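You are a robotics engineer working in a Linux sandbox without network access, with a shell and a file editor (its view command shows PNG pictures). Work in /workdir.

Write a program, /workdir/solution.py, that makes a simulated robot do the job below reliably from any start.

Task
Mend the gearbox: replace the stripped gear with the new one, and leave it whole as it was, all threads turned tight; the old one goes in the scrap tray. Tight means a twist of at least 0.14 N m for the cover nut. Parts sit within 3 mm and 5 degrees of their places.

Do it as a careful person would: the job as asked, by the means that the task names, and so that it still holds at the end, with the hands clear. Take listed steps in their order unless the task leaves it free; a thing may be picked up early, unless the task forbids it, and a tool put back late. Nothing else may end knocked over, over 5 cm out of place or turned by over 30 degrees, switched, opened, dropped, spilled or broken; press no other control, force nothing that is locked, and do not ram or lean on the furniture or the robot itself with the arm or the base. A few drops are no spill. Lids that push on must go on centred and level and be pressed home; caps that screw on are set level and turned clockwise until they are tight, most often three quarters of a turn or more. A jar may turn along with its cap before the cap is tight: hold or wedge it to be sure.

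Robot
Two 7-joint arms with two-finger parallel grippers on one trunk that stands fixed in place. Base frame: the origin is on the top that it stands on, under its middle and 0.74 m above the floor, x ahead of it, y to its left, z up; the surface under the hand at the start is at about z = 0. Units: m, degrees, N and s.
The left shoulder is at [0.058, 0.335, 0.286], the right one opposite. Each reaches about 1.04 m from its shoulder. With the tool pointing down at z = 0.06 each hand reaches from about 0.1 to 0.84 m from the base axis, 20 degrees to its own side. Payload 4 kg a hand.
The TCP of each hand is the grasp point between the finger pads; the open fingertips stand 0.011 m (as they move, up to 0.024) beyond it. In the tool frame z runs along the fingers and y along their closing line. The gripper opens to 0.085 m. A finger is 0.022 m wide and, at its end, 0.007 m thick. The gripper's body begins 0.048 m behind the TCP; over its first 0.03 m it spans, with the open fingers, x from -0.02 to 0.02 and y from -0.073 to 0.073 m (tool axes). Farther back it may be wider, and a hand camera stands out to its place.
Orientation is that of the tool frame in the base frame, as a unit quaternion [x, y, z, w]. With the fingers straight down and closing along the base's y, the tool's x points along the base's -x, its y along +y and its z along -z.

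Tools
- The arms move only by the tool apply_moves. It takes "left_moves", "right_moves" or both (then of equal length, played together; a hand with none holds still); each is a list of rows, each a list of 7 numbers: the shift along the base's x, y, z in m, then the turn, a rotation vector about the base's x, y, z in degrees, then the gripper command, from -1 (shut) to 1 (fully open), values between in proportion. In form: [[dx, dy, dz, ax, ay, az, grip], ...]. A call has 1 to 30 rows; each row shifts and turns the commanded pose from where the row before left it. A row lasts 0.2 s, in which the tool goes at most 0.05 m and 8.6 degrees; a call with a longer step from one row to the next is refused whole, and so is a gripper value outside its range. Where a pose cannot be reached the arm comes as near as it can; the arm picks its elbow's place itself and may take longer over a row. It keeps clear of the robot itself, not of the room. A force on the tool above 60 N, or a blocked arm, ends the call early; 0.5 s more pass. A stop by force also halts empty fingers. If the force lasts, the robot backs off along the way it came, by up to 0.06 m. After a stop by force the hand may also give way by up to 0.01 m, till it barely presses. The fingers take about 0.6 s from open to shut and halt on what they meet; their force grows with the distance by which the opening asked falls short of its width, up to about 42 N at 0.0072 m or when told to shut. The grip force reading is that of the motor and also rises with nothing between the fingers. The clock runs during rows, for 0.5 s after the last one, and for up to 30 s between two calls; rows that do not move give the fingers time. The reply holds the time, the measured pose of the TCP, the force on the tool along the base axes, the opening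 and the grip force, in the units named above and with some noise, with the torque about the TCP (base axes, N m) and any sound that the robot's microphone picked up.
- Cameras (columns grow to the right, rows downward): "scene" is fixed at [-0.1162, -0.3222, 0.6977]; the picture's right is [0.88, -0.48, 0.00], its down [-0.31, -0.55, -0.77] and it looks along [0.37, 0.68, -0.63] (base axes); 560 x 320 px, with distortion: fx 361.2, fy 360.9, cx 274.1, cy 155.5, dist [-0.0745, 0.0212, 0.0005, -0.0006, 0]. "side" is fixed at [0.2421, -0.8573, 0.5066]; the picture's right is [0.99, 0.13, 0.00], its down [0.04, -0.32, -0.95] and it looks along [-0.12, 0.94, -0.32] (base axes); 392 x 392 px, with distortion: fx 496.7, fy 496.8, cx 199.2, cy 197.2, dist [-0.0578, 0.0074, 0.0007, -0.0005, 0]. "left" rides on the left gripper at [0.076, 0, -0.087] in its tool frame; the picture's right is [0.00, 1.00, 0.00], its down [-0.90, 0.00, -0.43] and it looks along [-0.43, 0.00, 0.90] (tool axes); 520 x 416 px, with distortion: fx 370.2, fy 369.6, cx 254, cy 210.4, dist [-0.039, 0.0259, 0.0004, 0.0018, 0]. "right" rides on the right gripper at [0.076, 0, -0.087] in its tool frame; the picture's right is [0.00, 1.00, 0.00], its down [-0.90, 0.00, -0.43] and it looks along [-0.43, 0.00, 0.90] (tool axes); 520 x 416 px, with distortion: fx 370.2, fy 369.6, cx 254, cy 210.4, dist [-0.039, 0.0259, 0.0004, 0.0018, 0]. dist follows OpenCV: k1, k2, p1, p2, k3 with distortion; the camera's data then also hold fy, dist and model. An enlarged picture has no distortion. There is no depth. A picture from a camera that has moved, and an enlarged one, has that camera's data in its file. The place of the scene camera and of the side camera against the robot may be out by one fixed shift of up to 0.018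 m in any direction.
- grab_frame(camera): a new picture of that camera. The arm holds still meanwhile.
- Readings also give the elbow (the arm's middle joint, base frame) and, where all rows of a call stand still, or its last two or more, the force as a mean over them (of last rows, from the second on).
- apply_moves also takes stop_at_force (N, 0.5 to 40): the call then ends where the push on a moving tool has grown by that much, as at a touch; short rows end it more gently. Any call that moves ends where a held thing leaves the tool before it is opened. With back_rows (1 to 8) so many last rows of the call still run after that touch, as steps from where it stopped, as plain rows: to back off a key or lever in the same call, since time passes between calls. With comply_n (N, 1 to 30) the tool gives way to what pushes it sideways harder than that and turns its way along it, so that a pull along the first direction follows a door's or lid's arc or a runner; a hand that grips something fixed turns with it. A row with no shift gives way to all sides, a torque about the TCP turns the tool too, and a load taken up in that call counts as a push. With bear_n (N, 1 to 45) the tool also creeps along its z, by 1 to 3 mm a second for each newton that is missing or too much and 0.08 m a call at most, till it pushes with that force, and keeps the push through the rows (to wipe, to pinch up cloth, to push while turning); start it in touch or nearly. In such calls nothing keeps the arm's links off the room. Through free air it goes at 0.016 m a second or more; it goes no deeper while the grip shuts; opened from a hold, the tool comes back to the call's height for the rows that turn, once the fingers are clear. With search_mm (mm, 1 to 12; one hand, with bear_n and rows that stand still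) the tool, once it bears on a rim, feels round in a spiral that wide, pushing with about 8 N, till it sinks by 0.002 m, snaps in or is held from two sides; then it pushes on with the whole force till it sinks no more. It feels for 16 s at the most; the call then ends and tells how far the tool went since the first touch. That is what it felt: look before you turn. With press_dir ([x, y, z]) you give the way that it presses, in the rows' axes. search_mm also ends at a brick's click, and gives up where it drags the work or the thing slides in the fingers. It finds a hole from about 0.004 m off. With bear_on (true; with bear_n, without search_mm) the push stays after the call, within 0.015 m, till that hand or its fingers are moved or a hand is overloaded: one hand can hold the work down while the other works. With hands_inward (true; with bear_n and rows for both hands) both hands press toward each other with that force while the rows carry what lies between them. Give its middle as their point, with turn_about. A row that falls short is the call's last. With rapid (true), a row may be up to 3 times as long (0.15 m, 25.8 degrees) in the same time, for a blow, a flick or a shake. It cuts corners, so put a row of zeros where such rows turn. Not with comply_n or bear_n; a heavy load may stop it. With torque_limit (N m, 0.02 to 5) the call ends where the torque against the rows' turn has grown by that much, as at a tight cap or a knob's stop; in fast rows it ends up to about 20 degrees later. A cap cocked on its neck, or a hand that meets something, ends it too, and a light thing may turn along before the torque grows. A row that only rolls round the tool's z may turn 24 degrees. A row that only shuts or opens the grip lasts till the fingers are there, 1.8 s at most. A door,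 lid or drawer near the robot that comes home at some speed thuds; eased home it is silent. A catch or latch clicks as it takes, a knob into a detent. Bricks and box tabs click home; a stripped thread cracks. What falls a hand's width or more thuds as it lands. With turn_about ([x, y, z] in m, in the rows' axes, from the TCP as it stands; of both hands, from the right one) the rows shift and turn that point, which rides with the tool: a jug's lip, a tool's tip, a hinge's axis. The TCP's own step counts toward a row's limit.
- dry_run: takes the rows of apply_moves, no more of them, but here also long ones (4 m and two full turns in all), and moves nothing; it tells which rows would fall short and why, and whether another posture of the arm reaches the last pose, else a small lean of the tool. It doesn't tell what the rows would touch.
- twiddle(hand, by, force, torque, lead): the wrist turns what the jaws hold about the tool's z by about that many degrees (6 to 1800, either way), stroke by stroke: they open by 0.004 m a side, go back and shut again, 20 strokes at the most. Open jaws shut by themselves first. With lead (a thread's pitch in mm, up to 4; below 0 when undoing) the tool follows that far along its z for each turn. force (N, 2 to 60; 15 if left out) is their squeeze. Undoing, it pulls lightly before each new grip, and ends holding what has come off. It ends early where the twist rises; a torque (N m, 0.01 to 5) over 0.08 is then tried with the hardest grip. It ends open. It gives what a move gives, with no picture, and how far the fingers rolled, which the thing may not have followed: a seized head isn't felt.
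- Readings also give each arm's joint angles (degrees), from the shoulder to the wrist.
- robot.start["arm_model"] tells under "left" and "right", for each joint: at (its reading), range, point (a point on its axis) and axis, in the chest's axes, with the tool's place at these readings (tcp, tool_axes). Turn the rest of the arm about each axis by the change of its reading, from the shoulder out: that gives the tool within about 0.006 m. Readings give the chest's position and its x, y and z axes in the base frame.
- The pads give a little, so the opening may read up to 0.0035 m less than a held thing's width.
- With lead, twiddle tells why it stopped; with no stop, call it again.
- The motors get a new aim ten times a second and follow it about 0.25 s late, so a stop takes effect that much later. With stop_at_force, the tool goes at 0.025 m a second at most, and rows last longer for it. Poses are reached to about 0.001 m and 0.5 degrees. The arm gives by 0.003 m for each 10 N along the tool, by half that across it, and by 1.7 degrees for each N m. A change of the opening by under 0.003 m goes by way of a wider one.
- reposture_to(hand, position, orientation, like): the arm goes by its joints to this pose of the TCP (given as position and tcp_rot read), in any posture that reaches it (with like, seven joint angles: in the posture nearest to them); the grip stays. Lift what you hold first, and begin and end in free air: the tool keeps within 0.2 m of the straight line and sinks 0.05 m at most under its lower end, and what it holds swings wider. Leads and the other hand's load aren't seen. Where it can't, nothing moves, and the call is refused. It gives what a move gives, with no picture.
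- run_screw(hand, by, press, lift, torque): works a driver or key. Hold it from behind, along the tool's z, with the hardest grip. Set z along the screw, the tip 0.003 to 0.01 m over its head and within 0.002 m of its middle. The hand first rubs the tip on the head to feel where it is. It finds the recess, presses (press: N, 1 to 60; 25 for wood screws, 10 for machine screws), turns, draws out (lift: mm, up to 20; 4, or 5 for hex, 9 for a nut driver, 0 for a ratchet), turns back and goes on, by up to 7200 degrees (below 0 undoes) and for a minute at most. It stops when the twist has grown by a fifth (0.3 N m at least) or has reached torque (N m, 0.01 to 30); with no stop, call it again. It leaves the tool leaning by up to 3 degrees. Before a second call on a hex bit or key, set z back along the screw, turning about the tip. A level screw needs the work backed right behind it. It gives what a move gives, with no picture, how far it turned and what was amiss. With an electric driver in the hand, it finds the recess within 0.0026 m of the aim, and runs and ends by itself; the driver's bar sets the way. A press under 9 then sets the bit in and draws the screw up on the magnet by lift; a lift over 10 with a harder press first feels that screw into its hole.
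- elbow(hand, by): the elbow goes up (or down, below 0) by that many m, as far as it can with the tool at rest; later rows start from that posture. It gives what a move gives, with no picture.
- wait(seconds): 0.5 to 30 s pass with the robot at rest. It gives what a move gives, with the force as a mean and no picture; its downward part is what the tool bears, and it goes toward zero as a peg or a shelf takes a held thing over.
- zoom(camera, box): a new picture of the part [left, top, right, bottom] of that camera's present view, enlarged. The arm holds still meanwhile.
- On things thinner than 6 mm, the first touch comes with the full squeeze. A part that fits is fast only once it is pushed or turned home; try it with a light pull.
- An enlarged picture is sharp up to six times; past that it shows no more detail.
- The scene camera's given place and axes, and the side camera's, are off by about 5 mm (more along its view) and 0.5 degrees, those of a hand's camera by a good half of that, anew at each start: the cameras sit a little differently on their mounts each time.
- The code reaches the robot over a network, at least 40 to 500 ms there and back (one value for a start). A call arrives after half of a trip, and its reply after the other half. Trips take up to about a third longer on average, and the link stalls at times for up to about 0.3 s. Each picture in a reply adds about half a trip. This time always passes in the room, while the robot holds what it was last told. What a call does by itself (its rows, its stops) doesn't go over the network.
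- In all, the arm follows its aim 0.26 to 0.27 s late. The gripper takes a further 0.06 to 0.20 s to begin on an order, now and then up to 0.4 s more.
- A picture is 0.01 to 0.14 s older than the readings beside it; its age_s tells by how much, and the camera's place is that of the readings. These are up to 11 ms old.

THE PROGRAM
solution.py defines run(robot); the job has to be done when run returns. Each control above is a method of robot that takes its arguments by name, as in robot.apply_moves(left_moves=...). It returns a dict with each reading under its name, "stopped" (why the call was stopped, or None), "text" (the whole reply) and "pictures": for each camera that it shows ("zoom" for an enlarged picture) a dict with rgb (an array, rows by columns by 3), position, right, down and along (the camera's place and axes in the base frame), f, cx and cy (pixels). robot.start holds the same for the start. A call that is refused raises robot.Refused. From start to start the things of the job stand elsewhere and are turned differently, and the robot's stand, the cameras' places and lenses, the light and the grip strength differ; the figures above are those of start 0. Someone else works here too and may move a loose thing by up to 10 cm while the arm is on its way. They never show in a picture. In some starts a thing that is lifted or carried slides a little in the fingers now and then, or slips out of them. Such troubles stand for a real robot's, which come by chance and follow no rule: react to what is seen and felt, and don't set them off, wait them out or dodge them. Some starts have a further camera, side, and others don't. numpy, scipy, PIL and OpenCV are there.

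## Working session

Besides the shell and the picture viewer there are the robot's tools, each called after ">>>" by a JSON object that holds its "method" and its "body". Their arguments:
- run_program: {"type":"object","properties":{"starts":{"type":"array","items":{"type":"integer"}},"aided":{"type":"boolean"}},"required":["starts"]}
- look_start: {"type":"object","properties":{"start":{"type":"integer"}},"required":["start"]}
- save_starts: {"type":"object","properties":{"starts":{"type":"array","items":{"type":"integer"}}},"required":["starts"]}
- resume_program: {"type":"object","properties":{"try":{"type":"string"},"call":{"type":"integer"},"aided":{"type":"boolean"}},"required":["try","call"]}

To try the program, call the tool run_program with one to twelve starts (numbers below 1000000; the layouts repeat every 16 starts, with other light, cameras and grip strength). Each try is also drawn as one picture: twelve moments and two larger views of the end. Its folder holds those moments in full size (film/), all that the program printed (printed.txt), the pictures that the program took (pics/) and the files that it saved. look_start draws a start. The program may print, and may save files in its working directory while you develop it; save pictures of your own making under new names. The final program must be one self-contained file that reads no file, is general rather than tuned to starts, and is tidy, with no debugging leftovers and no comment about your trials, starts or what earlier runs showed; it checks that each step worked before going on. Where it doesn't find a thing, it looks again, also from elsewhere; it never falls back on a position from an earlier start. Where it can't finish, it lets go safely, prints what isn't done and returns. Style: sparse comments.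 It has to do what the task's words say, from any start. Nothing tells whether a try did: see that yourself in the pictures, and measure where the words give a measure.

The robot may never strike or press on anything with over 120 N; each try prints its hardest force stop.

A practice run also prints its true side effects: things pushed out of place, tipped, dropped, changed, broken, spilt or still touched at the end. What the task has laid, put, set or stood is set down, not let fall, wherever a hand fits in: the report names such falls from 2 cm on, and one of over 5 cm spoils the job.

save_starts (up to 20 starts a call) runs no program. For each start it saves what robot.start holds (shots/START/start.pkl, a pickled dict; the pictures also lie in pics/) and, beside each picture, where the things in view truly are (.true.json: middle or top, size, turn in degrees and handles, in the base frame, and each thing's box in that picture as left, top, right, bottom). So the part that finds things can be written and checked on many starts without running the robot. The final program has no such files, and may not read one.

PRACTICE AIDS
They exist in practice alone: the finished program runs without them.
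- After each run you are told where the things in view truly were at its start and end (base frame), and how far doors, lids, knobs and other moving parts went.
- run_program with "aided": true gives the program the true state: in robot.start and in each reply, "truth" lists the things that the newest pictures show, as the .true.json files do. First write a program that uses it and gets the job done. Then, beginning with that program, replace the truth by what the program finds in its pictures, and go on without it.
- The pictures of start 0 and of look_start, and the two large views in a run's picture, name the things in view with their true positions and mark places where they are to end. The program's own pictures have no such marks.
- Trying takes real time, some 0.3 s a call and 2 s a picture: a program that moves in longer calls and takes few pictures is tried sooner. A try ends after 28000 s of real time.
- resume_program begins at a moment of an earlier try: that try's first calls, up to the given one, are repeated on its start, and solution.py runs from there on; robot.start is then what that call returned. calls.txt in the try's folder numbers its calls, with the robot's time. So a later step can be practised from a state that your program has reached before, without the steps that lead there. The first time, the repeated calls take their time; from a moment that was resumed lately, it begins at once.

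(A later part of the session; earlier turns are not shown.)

```bash
cd /workdir; cat src/a_base.py; cat src/b_view.py
```

```text
"""Mends the gearbox with the right arm, guided by the camera on its hand."""
import math
from contextlib import suppress
from copy import copy
from dataclasses import dataclass, replace
from functools import cached_property
from itertools import islice, product

import cv2
import numpy as np
from scipy.spatial import ConvexHull
from scipy.spatial.transform import Rotation

UP = np.array([0.0, 0.0, 1.0])
RISE = np.array([0.0, 0.0, 1.0, 0.0, 0.0, 0.0])
DOWN = np.diag([-1.0, 1.0, -1.0])


class Trouble(Exception):
    """A step has failed and may be tried again."""


class NoWay(Trouble):
    """The hand cannot get where it is wanted."""


class Stuck(Exception):
    """The job cannot go on."""


# Geometry

def turn(vector):
    return Rotation.from_rotvec(vector, degrees=True).as_matrix()


def attitude(yaw, lean=0.0, roll=0.0):
    """The tool's axes. A positive lean raises the camera's side; roll tips the closing line."""
    return turn([0, 0, yaw]) @ DOWN @ turn([roll, 0, 0]) @ turn([0, lean, 0])


def wrap(angle, period=360.0):
    return (angle + period / 2) % period - period / 2


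def bearing(y, x):
    return math.degrees(math.atan2(y, x))


def distance(a, b):
    return float(np.linalg.norm(np.subtract(a, b)))


class Frame:
    def __init__(self, p=(0, 0, 0), R=None):
        self.p = np.array(p, float)
        self.R = np.eye(3) if R is None else np.array(R, float)

    @classmethod
    def upright(cls, p, heading=0.0):
        return cls(p, turn([0, 0, heading]))

    @classmethod
    def of_hand(cls, pose):
        return cls(pose[:3], attitude(*pose[3:]))

    @classmethod
    def of_camera(cls, picture):
        return cls(picture["position"], np.array([picture[axis] for axis in ("right", "down", "along")]).T)

    def __call__(self, points):
        return np.asarray(points, float) @ self.R.T + self.p

    def __mul__(self, other):
        return Frame(self(other.p), self.R @ other.R)

    def inverse(self):
        return Frame(-self.p @ self.R, self.R.T)

    def nudged(self, step, axes):
        """Shifted (m) along the given axes and turned (radians) about them."""
        return Frame(self.p + axes @ step[:3], Rotation.from_rotvec(axes @ step[3:]).as_matrix() @ self.R)

    @property
    def heading(self):
        return bearing(-self.R[0, 1], self.R[1, 1])

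    @property
    def tilt(self):
        return math.degrees(math.acos(np.clip(self.R[2, 2], -1, 1)))


def block(x, y, z, step=0.005):
    axes = [np.linspace(a, b, math.ceil(abs(b - a) / step) + 1) for a, b in (x, y, z)]
    return np.stack(np.meshgrid(*axes), -1).reshape(-1, 3)


def ring(radius, z, count=24):
    a = np.arange(count) * 2 * np.pi / count
    return np.stack([radius * np.cos(a), radius * np.sin(a), np.full(count, z)], 1)


def disc(radius):
    return cv2.getStructuringElement(cv2.MORPH_ELLIPSE, (2 * radius + 1,) * 2)


# Models of the things and of the hand

@dataclass(frozen=True, eq=False)
class Solid:
    """A convex piece of a thing, in one colour."""
    colour: str
    corners: np.ndarray


@dataclass(frozen=True)
class Hold:
    """A way to grip a part."""
    width: float
    opening: float
    contact: float  # height on the part
    depth: float  # of the fingertips beyond that
    span: tuple  # the heights between which the pads can bear
    leeway: float = 0.0  # and how far along the part's length, either way


@dataclass(frozen=True, eq=False)
class Part:
    name: str
    shape: tuple
    holds: tuple = ()
    seat: tuple = (0, 0, 0)  # in the gearbox's axes
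    entry: float = 0.0  # how far it is guided into its seat
    rests: tuple = (0,)  # tilts at which it lies still

    @cached_property
    def corners(self):
        return np.vstack([solid.corners for solid in self.shape])

    @cached_property
    def bodies(self):
        """The solids, without the flat marks on their faces."""
        return [solid for solid in self.shape if np.ptp(solid.corners[:, 2]) > 0]

    @cached_property
    def middle(self):
        return (self.corners.min(0) + self.corners.max(0)) / 2

    @cached_property
    def level(self):
        """The height of the first solid, by which the thing is sought."""
        return float(self.shape[0].corners[:, 2].mean())

    @cached_property
    def radius(self):
        return float(np.linalg.norm(self.corners - self.middle, axis=1).max())

    @cached_property
    def points(self):
        main = self.shape[0].corners
        inner = block(*zip(0.75 * main.min(0)[:2], 0.75 * main.max(0)[:2]), (main[:, 2].min(),) * 2, 0.009)
        return np.vstack([self.corners[::2], inner])


def lathe(colour, *profile, at=(0, 0)):
    """A round solid from (radius, height) pairs in mm."""
    return Solid(colour, np.vstack([ring(r, z) + [*at, 0] for r, z in profile]) / 1000)


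def slab(colour, length, width, corner, *heights):
    """A plate with round corners, in mm."""
    arc = ring(corner, 0, 16) @ turn([0, 0, 11.25])
    outline = arc + np.sign(arc) * [length / 2 - corner, width / 2 - corner, 0]
    return Solid(colour, np.vstack([outline + z * UP for z in heights]) / 1000)


def gear(name, colour, radius):
    shape = (lathe(colour, (radius, 13), (radius, 17.5)), lathe(colour, (5.9, 17.5), (5.9, 47), (4.9, 48)),
             lathe(colour, (4.9, 48)), lathe("steel", (2.5, 0), (2.5, 13)))
    holds = (Hold(0.012, 0.022, 0.039, 0.009, (0.019, 0.047)), Hold(radius / 500, 0.045, 0.0153, 0.007, (0.013, 0.0175)))
    return Part(name, shape, holds, (0.007, 0, 0.022), 0.012, (0, 37, 112))


OLD_GEAR = gear("stripped gear", "brown", 17.7)
NEW_GEAR = gear("new gear", "white", 18.3)
SPINDLE = Part("spindle",
               (lathe("blue", (5, 42), (5, 57.3), (3.5, 59)), lathe("blue", (3.5, 59)), lathe("white", (5, 22), (5, 42)),
                lathe("dark", (13.8, 17), (13.8, 22)), lathe("white", (6.7, 7), (6.7, 17)), lathe("steel", (2, 0), (2, 7))),
               (Hold(0.01, 0.021, 0.048, 0.011, (0.023, 0.057)), Hold(0.0276, 0.036, 0.0195, 0.007, (0.017, 0.022))),
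               (-0.017, 0, 0.027), 0.007, (0, 104))
COVER = Part("cover",
             (slab("grey", 96, 54.4, 12, 2, 6.8), slab("grey", 94.3, 52.7, 11.5, 8),
              *(lathe("hole", (r, 7.3), at=(x, 0)) for x, r in ((-17, 5.5), (7, 6.5), (38, 3.3)))),
             (Hold(0.054, 0.066, 0.0045, 0.0035, (0.0045, 0.0045), 0.036),), (0, 0, 0.054), 0.018)
NUT = Part("nut",
           (lathe("brass", (9.7, 3.7), (9.7, 14)), lathe("brass", (9.6, 14)), lathe("brass", (7.8, 0), (7.8, 3.7)),
            lathe("hole", (3.3, 13.8)), lathe("hole", (3.3, 0.2))),
           (Hold(0.02, 0.028, 0.008, 0.006, (0.004, 0.014)),), (0.038, 0, 0.062), 0.003, (0, 90, 180))
TRAY = Part("scrap tray", (slab("red", 100, 85, 10, 3, 25),))
GEARBOX = Part("gearbox", tuple(Solid(solid.colour, solid.corners + part.seat)
                                for part in (SPINDLE, NUT, COVER) for solid in part.shape[:2]))
TRAY_SIZE, TRAY_HOLLOW, TRAY_FLOOR, TRAY_RIM = (0.1, 0.085), (0.084, 0.069), 0.004, 0.025
BASE_SIZE, HOUSING_SIZE, HOUSING_RIM = (0.137, 0.062), (0.094, 0.052), 0.054
STUD_TOP, PITCH, MOST_TWIST = 0.071, 0.001, 0.35
NUT_OFFSET = 0.002  # from the middle of the pads; it keeps the wrist off the left arm's column
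HAND_CAMERA = (0.0763, 0.0, -0.0864)
AHEAD = 0.48  # the arm stays short of the wall behind the bench
LEAST_BEND = 0.08  # a straighter wrist flips over and swings the elbow about


def tip_reach(width):
    return float(np.interp(width, [0.02, 0.03, 0.04, 0.054, 0.07, 0.085],
                           [0.0243, 0.0237, 0.0224, 0.0201, 0.0164, 0.0112]))


def hand_points(width):
    tip, half = tip_reach(width), width / 2
    side = np.vstack([block((-0.011, 0.011), (half, half + 0.007), (tip - 0.006, tip), 0.006),
                      block((-0.011, 0.011), (half, half + 0.014), (tip - 0.035, tip - 0.011), 0.012),
                      block((-0.02, 0.02), (half, half + 0.03), (tip - 0.055, tip - 0.042), 0.014),
                      block((-0.02, 0.02), (0.0, 0.064 + 0.1 * width), (-0.08, -0.05), 0.016)])
    camera = [block((0.03, 0.1), (-0.025, 0.025), (-0.12, -0.08), 0.025),
              block((0.03, 0.085), (-0.048, 0.048), (-0.17, -0.14), 0.03)]
    wrist = [ring(0.047, -z, 16) for z in np.arange(0.08, 0.37, 0.04)]
    return np.vstack([side, side * [1, -1, 1]] + camera + wrist)


def finger_pieces(width):
    tip, half = tip_reach(width), width / 2
    boxes = (((-0.011, 0.011), (half - 0.001, half + 0.009), (tip - 0.04, tip + 0.0005)),
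             ((-0.012, 0.012), (half + 0.003, half + 0.018), (tip - 0.05, tip - 0.01)),
             ((-0.021, 0.021), (half + 0.004, half + 0.04), (tip - 0.065, tip - 0.04)))
    pieces = [block(*box, 1.0) for box in boxes]
    return pieces + [piece * [1, -1, 1] for piece in pieces]


class Terrain:
    """Heights of all that stands on the bench."""
    CELL, LOW, SHAPE = 0.002, np.array([-0.16, -0.3]), (330, 480)
    XY = LOW + CELL * np.stack(np.indices(SHAPE), -1)
    TALLEST = 0.27

    def __init__(self, bare):
        """Where the bench has not been seen, something is taken to rise steeply, and to go on rising towards the back."""
        _, labels, patches, _ = cv2.connectedComponentsWithStats(np.uint8(bare))
        unknown = cv2.morphologyEx(np.uint8(~bare | (patches[labels, cv2.CC_STAT_AREA] < 1500)), cv2.MORPH_OPEN, disc(2))
        depth = np.minimum(cv2.distanceTransform(unknown, cv2.DIST_L2, 5), 500)
        back = self.SHAPE[0] - 40
        behind = np.arange(self.SHAPE[0])[:, None] - back + np.argmin(unknown[back::-1], 0)
        behind = cv2.dilate(np.float32(behind * unknown), np.ones((1, 11), np.uint8))
        self.height = np.float32(np.minimum(0.016 * unknown + 2 * self.CELL * np.maximum(depth, behind), self.TALLEST))
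        self.grown = {}

    @classmethod
    def inside(cls, frame, size):
        return (np.abs((cls.XY - frame.p[:2]) @ turn([0, 0, frame.heading])[:2, :2]) <= np.array(size) / 2).all(-1)

    @classmethod
    def within(cls, centre, radius):
        return np.linalg.norm(cls.XY - centre[:2], axis=-1) <= radius

    def add(self, cells, top):
        self.height[cells] = np.maximum(self.height[cells], top)
        self.grown = {}

    def add_solid(self, corners):
        cells = ((self.XY >= corners[:, :2].min(0)) & (self.XY <= corners[:, :2].max(0))).all(-1)
        planes = ConvexHull(np.vstack([corners, corners * [1, 1, 0] - UP])).equations
        beyond = self.XY[cells] @ planes[:, :2].T + planes[:, 3]
        roof = planes[:, 2] > 0.01
        walls = np.abs(planes[:, 2]) <= 0.01
        self.add(cells, (-beyond[:, roof] / planes[roof, 2]).min(1) * (beyond[:, walls] <= 0).all(1))

    def under(self, points, margin):
        """The height of all that stands within the margin of each point."""
        radius = round(margin / self.CELL)
        if radius not in self.grown:
            self.grown[radius] = cv2.dilate(self.height, disc(radius))
        index = np.clip(np.rint((points[..., :2] - self.LOW) / self.CELL).astype(int), 0, np.array(self.SHAPE) - 1)
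        return self.grown[radius][index[..., 0], index[..., 1]]

    def gap(self, points, margin):
        return (points[..., 2] - self.under(points, margin)).min(-1)


# Motion

class Arm:
    """The right arm. A pose is x, y, z, yaw, lean and roll; the yaw counts on past half a turn."""

    def __init__(self, robot):
        self.robot, self.reply, self.command = robot, robot.start, 1.0
        self.left_model = robot.start["arm_model"]["left"]
        self.left_base = np.array(self.left_model["point"][0][:2])
        model = robot.start["arm_model"]["right"]
        shoulder, elbow, wrist = np.array(model["point"])[[1, 3, 5]]
        self.shoulder, self.wrist = shoulder + robot.start["chest position"], -distance(wrist, model["tcp"]) * UP
        self.upper_arm, self.forearm = distance(shoulder, elbow), distance(elbow, wrist)

    @property
    def frame(self):
        return Frame(self.reply["right_position"], Rotation.from_quat(self.reply["right_tcp_rot"]).as_matrix())

    @property
    def pose(self):
        return self.pose_of(self.frame)

    @property
    def width(self):
        return self.reply["right_grip_width"]

    @property
    def time(self):
        return self.reply["time_s"]

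    @property
    def stopped(self):
        return bool(self.reply["stopped"])

    def pose_of(self, frame):
        wrist, R = self.reply["right_joint angles"][6] - 100.0, frame.R
        return np.r_[frame.p, wrist + wrap(frame.heading - wrist), bearing(R[2, 0], -R[2, 2]),
                     bearing(-R[2, 1], math.hypot(R[0, 1], R[1, 1]))]

    def row(self, shift=(0, 0, 0), twist=0.0):
        return [*shift, 0, 0, twist, self.command]

    def stroke(self, angle, rise, step=12):
        """Rows that turn the hand about the nut between its pads."""
        shares = np.linspace(0, 1, max(1, math.ceil(abs(angle) / step)) + 1)
        path = [turn([0, 0, angle * share]) @ self.frame.R[:, 0] * NUT_OFFSET + rise * share * UP for share in shares]
        return [self.row(shift, angle * shares[1]) for shift in np.diff(path, axis=0)]

    def play(self, rows, **options):
        """Plays the rows; false if a stop or the arm's reach cut them short."""
        rows = np.array(rows, float).tolist()
        for k in range(0, len(rows), 30):
            self.reply = self.robot.apply_moves(right_moves=rows[k:k + 30], **options)
            if self.stopped or "out of reach" in self.reply["text"]:
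                return False
        return True

    def wait(self, seconds):
        self.reply = self.robot.wait(seconds=seconds)

    def set_opening(self, width):
        self.command = float(np.clip(width / 0.0425 - 1, -1, 1))

    def grip(self, width):
        before = self.command
        self.set_opening(width)
        if self.command != before:
            self.play([self.row()])

    def rows_through(self, poses, step, angle=8.0):
        rows, last = [], self.pose
        for pose in poses:
            change = np.asarray(pose, float) - last
            if rows and np.abs(change).max() < 1e-6:
                continue
            turning = math.hypot(change[3], change[4]) + abs(change[5])
            n = max(1, math.ceil(max(np.linalg.norm(change[:3]) / step, turning / angle)))
            turns = [attitude(*(last + change * k / n)[3:]) for k in range(n + 1)]
            rows += [[*(change[:3] / n), *Rotation.from_matrix(b @ a.T).as_rotvec(degrees=True), self.command]
                     for a, b in zip(turns, turns[1:])]
            last = last + change
        return rows

    def follow(self, poses, step=0.03, **options):
        return self.play(self.rows_through(poses, step), **options)

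    def travel(self, poses, step):
        """Follows the poses through free air. The elbow tends to drift towards the wall, and is lifted again."""
        rows = self.rows_through(poses, step)
        while rows:
            before = self.reply["right_elbow"][0]
            count = max(2, int((AHEAD - 0.05 - before) / 0.02))
< truncated lines 378-412 >
...m(-1).min(-1) > 0.046 ** 2))

    def reaches(self, poses):
        if not all(self.may_reach(pose) for pose in poses[1:]):
            return False
        for coarse in (1, 1.5, 2, 3, 5, 10):
            rows = np.array(self.rows_through(poses, 0.03 * coarse, 8.0 * coarse), float).tolist()
            if len(rows) <= 30:
                break
        try:
            return "fall short" not in self.robot.dry_run(right_moves=rows)["text"]
        except self.robot.Refused:
            return False

    def reposture(self, hand, tool, joints):
        try:
            self.reply = self.robot.reposture_to(hand=hand, position=tool.p.tolist(), like=joints,
                                                 orientation=Rotation.from_matrix(tool.R).as_quat().tolist())
        except self.robot.Refused:
            return False
        return True

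    def left_turns(self, target):
        """The steps in which the left arm turns till it points away from the target."""
        away, hand = self.left_base - target[:2], self.reply["left_position"][:2] - self.left_base
        now, goal = bearing(hand[1], hand[0]), np.clip(bearing(away[1], away[0]) % 360, 85, 170)
        change = wrap(goal - now)
        return goal - np.linspace(change, 0, math.ceil(abs(change) / 45) + 1)[1:] if abs(change) > 12 else []

    def left_away(self, target):
        model = self.left_model
        for angle in self.left_turns(target):
            joints = [-float(angle), 15, 0, 80, 0, 85, -90]
            tool = Frame(self.reply["chest position"])
            for at, point, axis, value in zip(model["at"], model["point"], model["axis"], joints):
                Q = turn(np.array(axis) / np.linalg.norm(axis) * (value - at))
                tool = tool * Frame(point - Q @ point, Q)
            if not self.reposture("left", tool * Frame(model["tcp"], np.array(model["tool_axes"]).T), joints):
                return


# Pictures

def ramp(value, low, high):
    return np.clip((value - low) / (high - low), 0, 1)


BENCH_TINT = np.array([-0.125, 0.0, -0.135])
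COLOURS = {
    "bench": lambda r, b, light: ramp(-r - b, 0.06, 0.16) * ramp(b - r, 0.3, 0.15) * ramp(r - b, 0.45, 0.3),
    "blue": lambda r, b, light: ramp(b - r, 0.15, 0.5) * ramp(b, 0.1, 0.3),
    "brass": lambda r, b, light: ramp(-b, 0.25, 0.65) * ramp(r, -0.08, 0.02) * ramp(r, 0.65, 0.45),
    "brown": lambda r, b, light: ramp(r - b, 0.25, 0.55) * ramp(r, 0.0, 0.12) * ramp(r + b, 0.55, 0.25),
    "red": lambda r, b, light: ramp(r + b, 0.4, 0.7) * ramp(r, 0.5, 0.8),
    "white": lambda r, b, light: ramp(light, 0.1, 0.7) * ramp(np.hypot(r, b), 0.3, 0.15),
    "grey": lambda r, b, light: ramp(light, -0.3, 0.1) * ramp(r + b, -0.16, -0.04) * ramp(np.hypot(r, b), 0.3, 0.15),
    "dark": lambda r, b, light: ramp(light, 0.1, -0.3) * ramp(r + b, -0.16, -0.04) * ramp(np.hypot(r, b), 0.3, 0.15),
}


def log_colours(rgb, blur):
    return np.log(cv2.GaussianBlur(rgb.astype(np.float32), (0, 0), blur) + 6)


def bench_colour(pictures):
    pixels = np.vstack([log_colours(picture["rgb"], 2)[::4, ::4].reshape(-1, 3) for picture in pictures])
    pixels = pixels[pixels[:, 1] > 3.6]
    green = 2 * pixels[:, 1] - pixels[:, 0] - pixels[:, 2]
    pixels = pixels[green > np.percentile(green, 70)]
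    return np.median(pixels - pixels[:, 1:2], 0) + np.median(pixels[:, 1])


class View:
    """One picture of the hand's camera, with its colours referred to the bench's."""

    def __init__(self, picture, hiding, bench, mount, shift):
        rgb, self.f, self.time = picture["rgb"], picture["f"], picture["time"]
        self.centre = np.array([picture["cx"], picture["cy"]])
        if picture.get("dist") is not None:
            lens = np.array([[self.f, 0, self.centre[0]], [0, picture["fy"], self.centre[1]], [0, 0, 1]])
            plain = lens.copy()
            plain[1, 1] = self.f
            rgb = cv2.undistort(rgb, lens, np.array(picture["dist"]), None, plain)
        self.rgb, self.size, self.mount = rgb, np.array(rgb.shape[1::-1]), mount
        self.given = Frame(-shift) * Frame.of_camera(picture)
        self.log = log_colours(rgb, 1.0) - (bench - BENCH_TINT).astype(np.float32)
        self.maps = {}
        self.clear = np.zeros(rgb.shape[:2], np.uint8)
        self.clear[3:-3, 3:-3] = 1
        for corners in hiding:
            outline = np.clip(self.project(corners), -3000, 3000).astype(np.int32)
            cv2.fillConvexPoly(self.clear, cv2.convexHull(outline), 0)

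    @property
    def camera(self):
        return self.given.nudged(self.mount, self.given.R)

    def over(self, ground):
        """The same view, with all that stands on that ground blanked out."""
        camera, view = self.camera, copy(self)
        rays = np.dstack([(np.indices(self.size).T - self.centre) / self.f, np.ones(self.clear.shape)]) @ camera.R.T
        rays /= np.minimum(rays[..., 2:], -0.05)
        view.maps, view.clear = {}, self.clear.copy()
        for z in (0.005, 0.02, 0.035, 0.05):
            view.clear &= ground.under(camera.p + (z - camera.p[2]) * rays, 0) < z
        return view

    def project(self, points, camera=None):
        local = (camera or self.camera).inverse()(points)
        return local[..., :2] / np.maximum(local[..., 2:], 0.005) * self.f + self.centre

    def pick(self, image, pixels):
        index = np.clip(np.rint(pixels), 0, self.size - 1).astype(int)
        return image[index[..., 1], index[..., 0]]

    def blend(self, image, pixels):
        return cv2.remap(image, pixels.astype(np.float32), None, cv2.INTER_LINEAR, borderMode=cv2.BORDER_REPLICATE)

    def likeness(self, colour):
        if colour not in self.maps:
            log = cv2.GaussianBlur(self.log, (0, 0), 1.5) if colour == "bench" else self.log
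            light = log[..., 1]
            self.maps[colour] = COLOURS[colour](log[..., 0] - light, log[..., 2] - light, light).astype(np.float32)
        return self.maps[colour]

    def evidence(self, colour, size):
        """How much more a pixel has the colour than its surroundings have."""
        if (colour, size) not in self.maps:
            like = self.likeness(colour) * self.clear
            spread = size * self.f / self.camera.p[2]
            around = cv2.blur(like, (int(3 * spread) | 1,) * 2) / (cv2.blur(np.float32(self.clear), (int(3 * spread) | 1,) * 2) + 1e-3)
            self.maps[colour, size] = (cv2.GaussianBlur(like, (0, 0), 0.0015 * self.f / self.camera.p[2]) - 0.8 * around) * self.clear
        return self.maps[colour, size]

    def outline(self, shape, frame, spacing=0.0012):
        """Points on the visible outlines of a shape, in its own axes, with their normals in the picture."""
        eye = frame.inverse()(self.camera.p)[2]
        order = sorted(shape, key=lambda s: max(s.corners[:, 2].min() - eye, eye - s.corners[:, 2].max())
                       - 0.002 * (s.colour == "hole") + 1e-4 * np.ptp(s.corners[:, 2]))
        flat = [self.project(frame(solid.corners)) for solid in order]
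        hulls = [cv2.convexHull(pixels.astype(np.float32), returnPoints=False)[:, 0] for pixels in flat]
        scale = self.f / np.linalg.norm(self.camera.p - frame.p)
        sides = []
        for pixels, hull in zip(flat, hulls):
            side = pixels[np.roll(hull, -1)] - pixels[hull]
            length = np.linalg.norm(side, axis=1) + 1e-9
            sides.append((length, side[:, ::-1] * [1, -1] / length[:, None]))
        found = []
        for k, (solid, hull, (length, normals)) in enumerate(zip(order, hulls, sides)):
            ends = np.r_[0, np.cumsum(length)]
            along = np.arange(0, ends[-1], spacing * scale)
            side = np.searchsorted(ends, along, "right") - 1
            share = ((along - ends[side]) / length[side])[:, None]
            points = solid.corners[hull[side]] * (1 - share) + solid.corners[np.roll(hull, -1)[side]] * share
            pixels = self.project(frame(points))
            seen = self.pick(self.clear, pixels) > 0
            for j in range(k):
                seen &= ((pixels[:, None] - flat[j][hulls[j]]) * sides[j][1]).sum(-1).max(1) > 0.0004 * scale
            found.append((solid.colour, points[seen], normals[side][seen]))
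        return [piece for piece in found if len(piece[1])]

    def edges(self, shape, frame, offsets):
        """Outline points, their normals in pixels per metre, and how edge-like the picture is at offsets along these."""
        found = []
        for colour, points, normals in self.outline(shape, frame):
            world = frame(points)
            normals = normals * (self.f / self.camera.inverse()(world)[:, 2:])
            line = self.project(world)[:, None] + normals[:, None] * offsets[:, None]
            gap = normals[:, None] * max(0.0003, offsets[1] - offsets[0])
            taps = [line + side * normals[:, None, ::-1] * [1, -1] for side in (-0.001, 0, 0.001)]
            step = sum(self.blend(self.log, tap - gap) - self.blend(self.log, tap + gap) for tap in taps) / 3
            contrast = np.abs(step.mean(-1)) + 2 * np.ptp(step, axis=-1)
            window = np.ones((1, 2 * min(15, math.ceil(0.0012 / (offsets[1] - offsets[0]))) + 1), np.uint8)
            strength = contrast / (cv2.dilate(contrast, window) + 0.15)
            if colour == "hole":
                strength *= np.where(step.mean(-1) < 0, 0.9, 0.5)
            elif colour == "steel":
                strength *= 0.8
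            else:
                like = self.likeness(colour)
                fall = sum(self.blend(like, tap - 3 * gap) - self.blend(like, tap + 3 * gap) for tap in taps) / 3
                strength *= 0.6 + 0.4 * np.clip(1.5 * fall, -1, 1)
            found.append((points, normals, strength * self.pick(self.clear, line)))
        return [np.vstack(column) for column in zip(*found)]


def align(shape, frame, views, slack, reaches, mount_slack=None, axes=np.eye(3)):
    """Fits a shape's outlines to the pictures. Slack: how far each of its six coordinates may be expected to move."""
    slack = np.r_[slack, np.zeros(6) if mount_slack is None else mount_slack]
    free, total, nudge = np.flatnonzero(slack), np.zeros(12), np.eye(6) * 1e-5
    for reach in reaches:
        offsets = np.linspace(-reach, reach, 31)
        slopes, strengths = [], []
        for view in views:
            found = view.edges(shape, frame, offsets)
            if not found:
                continue
            points, normals, strength = found
            start = view.project(frame(points))
            moved = [view.project(frame.nudged(nudge[k], axes)(points)) if k < 6 else
                     view.project(frame(points), view.camera.nudged(nudge[k - 6], view.given.R)) for k in free]
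            slopes.append(((np.array(moved) - start) * normals).sum(-1).T / (normals ** 2).sum(1, keepdims=True) / 1e-5)
            strengths.append(strength)
        if not slopes:
            return frame, 0.0
        slope, strength, step = np.vstack(slopes), np.vstack(strengths) ** 2, np.zeros(len(free))
        for blur in reach * np.geomspace(0.45, 0.15, 10):
            weights = strength * np.exp(-0.5 * ((offsets - (slope @ step)[:, None]) / blur) ** 2)
            mass = weights.sum(1)
            aim = weights @ offsets / (mass + 1e-9)
            trust = mass / (mass + 0.2) / (3 * blur) ** 2
            stiffness = slope.T @ (slope * trust[:, None]) + np.diag(slack[free] ** -2)
            step = np.linalg.solve(stiffness, slope.T @ (trust * aim) - total[free] / slack[free] ** 2)
        change = np.zeros(12)
        change[free] = step
        total += change
        frame = frame.nudged(change[:6], axes)
        views[0].mount += change[6:]
    near = np.abs(offsets - (slope @ step)[:, None]) < 0.0005
    return frame, float(np.sqrt((strength * near).max(1)).mean())


def body_points(shape):
    """Points spread through the coloured solids, by colour."""
    random, found = np.random.default_rng(0), []
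    for solid in shape:
        if solid.colour in COLOURS and np.ptp(solid.corners[:, 2]) > 0:
            middle = solid.corners.mean(0)
            corners = solid.corners[random.permutation(len(solid.corners))[:20]]
            found.append((solid.colour, middle + (corners - middle) * random.uniform(0.55, 0.92, (20, 1))))
    return found


def colour_match(views, colour, size, points):
    """Mean evidence for a colour at the points, over the views that show them."""
    total, count = 0.0, 0.6
    for view in views:
        pixels = view.project(points)
        total, count = total + view.pick(view.evidence(colour, size), pixels), count + view.pick(view.clear, pixels)
    return total / count


def poses_by_colour(shape, views, spots, count, rests):
    """Likely poses of a shape that covers one of the spots, at one of the given tilts or, if there are none, at any."""
    random, groups, free = np.random.default_rng(0), body_points(shape), not rests
    anchor = shape[0].corners.mean(0)
    corners = np.vstack([solid.corners for solid in shape]) - anchor
    coloured = np.vstack([points for colour, points in groups if colour == shape[0].colour]) - anchor
    size = round(float(np.ptp(corners, axis=0).max()) / 2, 3)
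    probes = np.vstack([ring(0.3 * np.ptp(shape[0].corners[:, 1]), 0, 6), np.zeros(3)])
    planes = [turn([0, 0, 0])] + [turn([0, 0, heading]) @ turn([0, 90, 0]) for heading in (0, 45, 90, 135) if rests != (0,)]
    value = np.max([colour_match(views, shape[0].colour, size, spots[:, None] + probes @ R.T).mean(1) for R in planes], 0)
    for _ in range(count):
        spot = spots[value.argmax()]
        if value.max() < 0.08:
            return
        value[np.linalg.norm(spots - spot, axis=1) < 0.012 + size / 2] = 0
        if free:
            turns = Rotation.from_quat(random.normal(size=(2000, 4)))
        else:
            turns = Rotation.from_euler("yz", np.c_[random.choice(rests, 2000), random.uniform(0, 360, 2000)], degrees=True)
        at = spot - turns.apply(random.choice(coloured, 2000)) + random.normal(0, 0.15 * size, (2000, 3))
        if not free:
            at[:, 2] = spot[2] + corners[:, 2].min() - (turns.as_matrix()[:, 2] @ corners.T).min(1)
        for spread in np.geomspace(1, 0.1, 8):
            R = turns.as_matrix().transpose(0, 2, 1)
            clouds = [(points - anchor) @ R + at[:, None] for _, points in groups]
            score = np.mean([colour_match(views, colour, size, cloud).mean(1) for (colour, _), cloud in zip(groups, clouds)], 0)
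            score += 30 * np.minimum(0, np.min([cloud[..., 2].min(1) for cloud in clouds], 0))
            best = np.argsort(-score)[:40]
            frame = Frame(at[best[0]], R[best[0]].T) * Frame(-anchor)
            parents, fresh = np.tile(best, 12), spread * (np.arange(480) >= 40)[:, None]
            at = at[parents] + fresh * random.normal(0, 0.005, (480, 3)) * [1, 1, free]
            turns = Rotation.from_rotvec(fresh * random.normal(0, 0.3, (480, 3)) * [free, free, 1]) * turns[parents]
        yield frame, float(score[best[0]])
```

```bash
cd /workdir; sed -n 370,420p src/a_base.py; cat src/c_sight.py
```

```text
        return self.play(self.rows_through(poses, step), **options)

    def travel(self, poses, step):
        """Follows the poses through free air. The elbow tends to drift towards the wall, and is lifted again."""
        rows = self.rows_through(poses, step)
        while rows:
            before = self.reply["right_elbow"][0]
            count = max(2, int((AHEAD - 0.05 - before) / 0.02))
            if not self.play(rows[:count]):
                return False
            rows = rows[count:]
            if abs(self.reply["right_elbow"][0] - 0.1) > 0.11:
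                self.reply = self.robot.elbow(hand="right", by=0.3)
                if self.reply["right_elbow"][0] > max(before, AHEAD - 0.12):
                    return False
        return True

    def shift(self, by, step=0.01, **options):
        n = max(1, math.ceil(np.linalg.norm(by) / step))
        return self.play([self.row(np.array(by) / n)] * n, **options)

    def settle(self, pose, tolerance=0.0007):
        for _ in range(4):
            error = pose[:3] - self.frame.p
            if np.linalg.norm(error * [1, 1, 0.6]) < tolerance:
                return
            self.shift(0.8 * error)

    def bend(self, hand, shifts=0.0):
        """The sine of the wrist's angle with the elbow raised, or -1 beyond the arm's length."""
        line = hand(self.wrist) + shifts - self.shoulder
        length, across = np.linalg.norm(line, axis=-1), np.cross(np.cross(line, UP), line)
        angle = np.arccos(np.clip((self.forearm ** 2 + length ** 2 - self.upper_arm ** 2) / (2 * self.forearm * length), -1, 1))
        tool = hand.R[:, 2]
        sine = -np.sin(angle) * (line @ tool) / length - np.cos(angle) * (across @ tool) / np.linalg.norm(across, axis=-1)
        return np.where(length < self.upper_arm + self.forearm - 0.008, sine, -1.0)

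    def may_reach(self, pose, points=np.zeros((1, 3)), shifts=np.zeros(3)):
        """A quick test: the arm can take the pose, so shifted, and the points on the hand miss the wall and the left arm's column."""
        hand = Frame.of_hand(pose)
        world = (hand(points) + shifts[..., None, :])[..., :2]
        return ((self.bend(hand, shifts) > LEAST_BEND) & (world[..., 0].max(-1) < AHEAD)
                & (((world - self.left_base) ** 2).sum(-1).min(-1) > 0.046 ** 2))

    def reaches(self, poses):
        if not all(self.may_reach(pose) for pose in poses[1:]):
            return False
        for coarse in (1, 1.5, 2, 3, 5, 10):
            rows = np.array(self.rows_through(poses, 0.03 * coarse, 8.0 * coarse), float).tolist()
            if len(rows) <= 30:
                break


class Sight:
    """What the hand's camera can tell. Scores run from 0 to 1."""
    COARSE, FINE = (0.008, 0.005, 0.003), (0.007, 0.004, 0.002, 0.0012)
    PINNED = (0.0003, 0.0003, 0, 0.07, 0.07, 0)

    def __init__(self, robot, arm):
        self.robot, self.arm = robot, arm
        self.mount, self.shift, self.bench = np.zeros(6), np.zeros(3), None
        self.lens = robot.start["pictures"]["right"]
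        self.eye = arm.frame.inverse() * Frame.of_camera(self.lens)

    def snap(self, point=None, half=0.0, load=()):
        """A picture, enlarged round the point if one is given, with the hand's place and what hides the view."""
        hand = self.arm.frame
        hiding = [hand(piece) for piece in (*finger_pieces(self.arm.width), *load)]
        if point is not None:
            local, size = (hand * self.eye).inverse()(point), np.array(self.lens["rgb"].shape[1::-1])
            scale = self.lens["f"] / max(local[2], 0.05)
            extent = np.minimum(half * scale * np.array([1.25, 1.0]), size / 2)
            centre = np.clip(local[:2] * scale + [self.lens["cx"], self.lens["cy"]], extent, size - extent)
            box = [int(value) for value in np.r_[centre - extent, centre + extent]]
            picture = self.robot.zoom(camera="right", box=box)["pictures"]["zoom"]
        else:
            picture = self.robot.grab_frame(camera="right")["pictures"]["right"]
        return {**picture, "time": self.arm.time - picture["age_s"]}, hand, hiding

    def views(self, shots):
        if self.bench is None and shots:
            self.bench = bench_colour([picture for picture, _, _ in shots])
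            self.shift = np.mean([picture["position"] - hand(HAND_CAMERA) for picture, hand, _ in shots], 0)
        return [View(picture, hiding, self.bench, self.mount, self.shift) for picture, _, hiding in shots]

    def close_up(self, part, frame, margin, load=()):
        return self.views([self.snap(frame(part.middle), part.radius + margin, load)])

    @staticmethod
    def bare_bench(views):
        cells = np.dstack([Terrain.XY, np.zeros(Terrain.SHAPE)])
        bare = np.zeros(Terrain.SHAPE, bool)
        for view in views:
            seen = view.pick(view.likeness("bench") * view.clear, view.project(cells)) > 0.5
            bare |= cv2.morphologyEx(np.uint8(seen), cv2.MORPH_OPEN, disc(2)) > 0
        return bare

    @staticmethod
    def search(part, views, spots, count, rests, reaches=FINE):
        """Where the thing may be, best first, as (frame, score of its outline, score of its colours)."""
        slack = [0.01, 0.01, 0, 0, 0, 0.1] if rests else [0.01, 0.01, 0.01, 0.3, 0.3, 0.3]
        flips = {COVER: ([0, 0, 180], [180, 0, 0], [0, 180, 0]), NUT: ([180, 0, 0],)}.get(part, ())
        anchor, found = Frame(part.shape[0].corners.mean(0)), []
        for frame, colour in poses_by_colour(part.shape, views, spots, count, rests) if views else ():
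            starts = [frame] + [frame * anchor * Frame(R=turn(flip)) * anchor.inverse() for flip in flips if not rests or flip[2]]
            fits = [align(part.shape, start, views, slack, reaches) for start in starts if part is not COVER or start.tilt <= 90]
            fits = [(frame, score * (frame(part.corners)[:, 2].min() > -0.008)) for frame, score in fits]
            found.append((*max(fits, key=lambda fit: fit[1]), colour))
        return sorted(found, key=lambda item: -item[1] * item[2])

    @staticmethod
    def resting(part, views, near, floor):
        """The best fit among the ways in which the part could lie on a floor; these get the benefit of the doubt."""
        middle, fits = part.middle, {}
        first = near.heading if part is COVER else bearing(near.R[1, 2], near.R[0, 2])
        for rest in part.rests:
            for heading in range(0, 360, 45 if rest % 180 else 180 if part is COVER else 360):
                R = turn([0, 0, first + heading]) @ turn([0, rest, 0])
                start = Frame([*(near(middle) - R @ middle)[:2], floor - (part.corners @ R[2]).min(initial=0)], R)
                frame, score = align(part.shape, start, views, [0.01, 0.01, 0.0007, 0.01, 0.01, 0.3], Sight.FINE)
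                fits[rest, heading] = Frame((start(middle) - frame(middle)) * UP) * frame, score
        best = max(fits, key=lambda key: fits[key][1])
        frame, score = fits[best]
        # The nut on its head differs only by the faint edge of its collar.
        if part is NUT and best == (0, 0) and fits[180, 0][1] > score - 0.14:
            return fits[180, 0][0], score + 0.08
        return frame, score + 0.03

    def lying(self, part, view, ground, spots):
        """The place and score of a thing that rests on the open bench, from one view."""
        guesses = sorted(poses_by_colour(part.shape, [view.over(ground)], spots, 3, part.rests), key=lambda guess: -guess[1])
        frames = [frame for frame, colour in guesses if colour > 0.2]
        others = [frame for frame in frames if distance(frame(part.middle), frames[0](part.middle)) > 0.03]
        fits = [(None, 0.0)]
        for frame in frames[:1] + others[:1]:
            if fits[-1][1] < 0.4:
                fits.append(self.resting(part, [view], frame, 0.0))
        return max(fits, key=lambda fit: fit[1])

    def look(self, part, guess, pinned=False, load=()):
        """The place of a thing close to where it is expected, or None. A pinned one can only lean."""
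        broad = part in (COVER, TRAY)
        views = self.close_up(part, guess, 0.025 if broad else 0.015, load)
        if pinned:
            slack, enough = np.array(self.PINNED), 0.2
        elif min(abs(guess.tilt - rest) for rest in part.rests) > 4:
            slack, enough = np.array([0.005, 0.005, 0.001, 0.02, 0.02, 0.1]), 0.33
        else:
            lying = 20 < guess.tilt < 160
            slack, enough = np.array([0.005, 0.005, 0, 0, 0, 0.1 * (broad or lying)]), 0.36 if lying else 0.42
        fits = [align(part.shape, guess, views, slack, self.FINE)]
        if broad and guess.tilt < 1 and abs(guess.p[2]) < 0.003:
            spots = guess(part.level * UP) + block((-0.04, 0.04), (-0.04, 0.04), (0, 0), 0.004)
            fits += [(frame, score - 0.04) for frame, score, _ in self.search(part, views, spots, 1, (0,))]
        for x, y, _ in ring(1.0, 0, 6):
            if max(score for _, score in fits) < 0.5:
                start = guess.nudged(slack * [x, y, 0, x, y, 0], np.eye(3))
                fits.append(align(part.shape, start, views, slack, self.FINE))
        frame, score = max(fits, key=lambda fit: fit[1])
        note('look', part.name, '%.2f' % score, ERR(part, frame))
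        return frame if score > enough else None

    def held(self, part, grasp, lifted):
        """The part's place in the hand, or None. Only once it is lifted can it have slid down."""
        hand = self.arm.frame
        guess, axes = hand * grasp, attitude(hand.heading)
        views = self.close_up(part, guess, 0.008)
        slack = np.array([0.0003, 0.0002, 0.005, 0, 0.02, 0] if lifted else [0.001, 0.0002, 0.0002, 0, 0.01, 0])
        slack[5] = 0.01 * (part is COVER)
        frame, score = guess, -1.0
        for slide in (0, 0.004, 0.008, 0.012, -0.004) if lifted else (0,):
            other, other_score = align(part.shape, Frame(-slide * UP) * guess, views, slack, self.FINE[1:], axes=axes)
            if other_score > score + 0.04:
                frame, score = other, other_score
        if (guess.p - frame.p)[2] < 0.0015:
            frame = Frame((guess.p - frame.p) * UP) * frame
        note('held', part.name, '%.2f' % score, ERR(part, frame), 'change', np.round(1000 * axes.T @ (frame.p - guess.p), 1))
        return hand.inverse() * frame if score > 0.33 else None

    def watch(self, part, frame, ground, load):
        """Waits till a thing has stopped rolling; gives its place, and its velocity if it still creeps along."""
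        for _ in range(10):
            views = []
            for pause in (0.5, 1.5):
                self.arm.wait(pause)
                views += self.close_up(part, frame, 0.06, load)
            spots = frame(part.middle) * [1, 1, 0] + block((-0.07, 0.07), (-0.07, 0.07), (part.level,) * 2, 0.004)
            seen, score = self.lying(part, views[1], ground, spots)
            note('watch', '%.2f' % score, seen and ERR(part, seen))
            if score < 0.33:
                break
            (before, then), (after, now) = (align(part.shape, seen, [view], [0.01, 0.01, 0, 0, 0, 0.02], self.FINE) for view in views)
            velocity = (after(part.middle) - before(part.middle)) / (views[1].time - views[0].time)
            note('velocity', 1000 * velocity, '%.2f %.2f' % (then, now))
            if then > 0.85 * now:
                return (seen, velocity) if np.linalg.norm(velocity) > 0.0005 else (frame, None)
            frame = seen
        return frame, None
```

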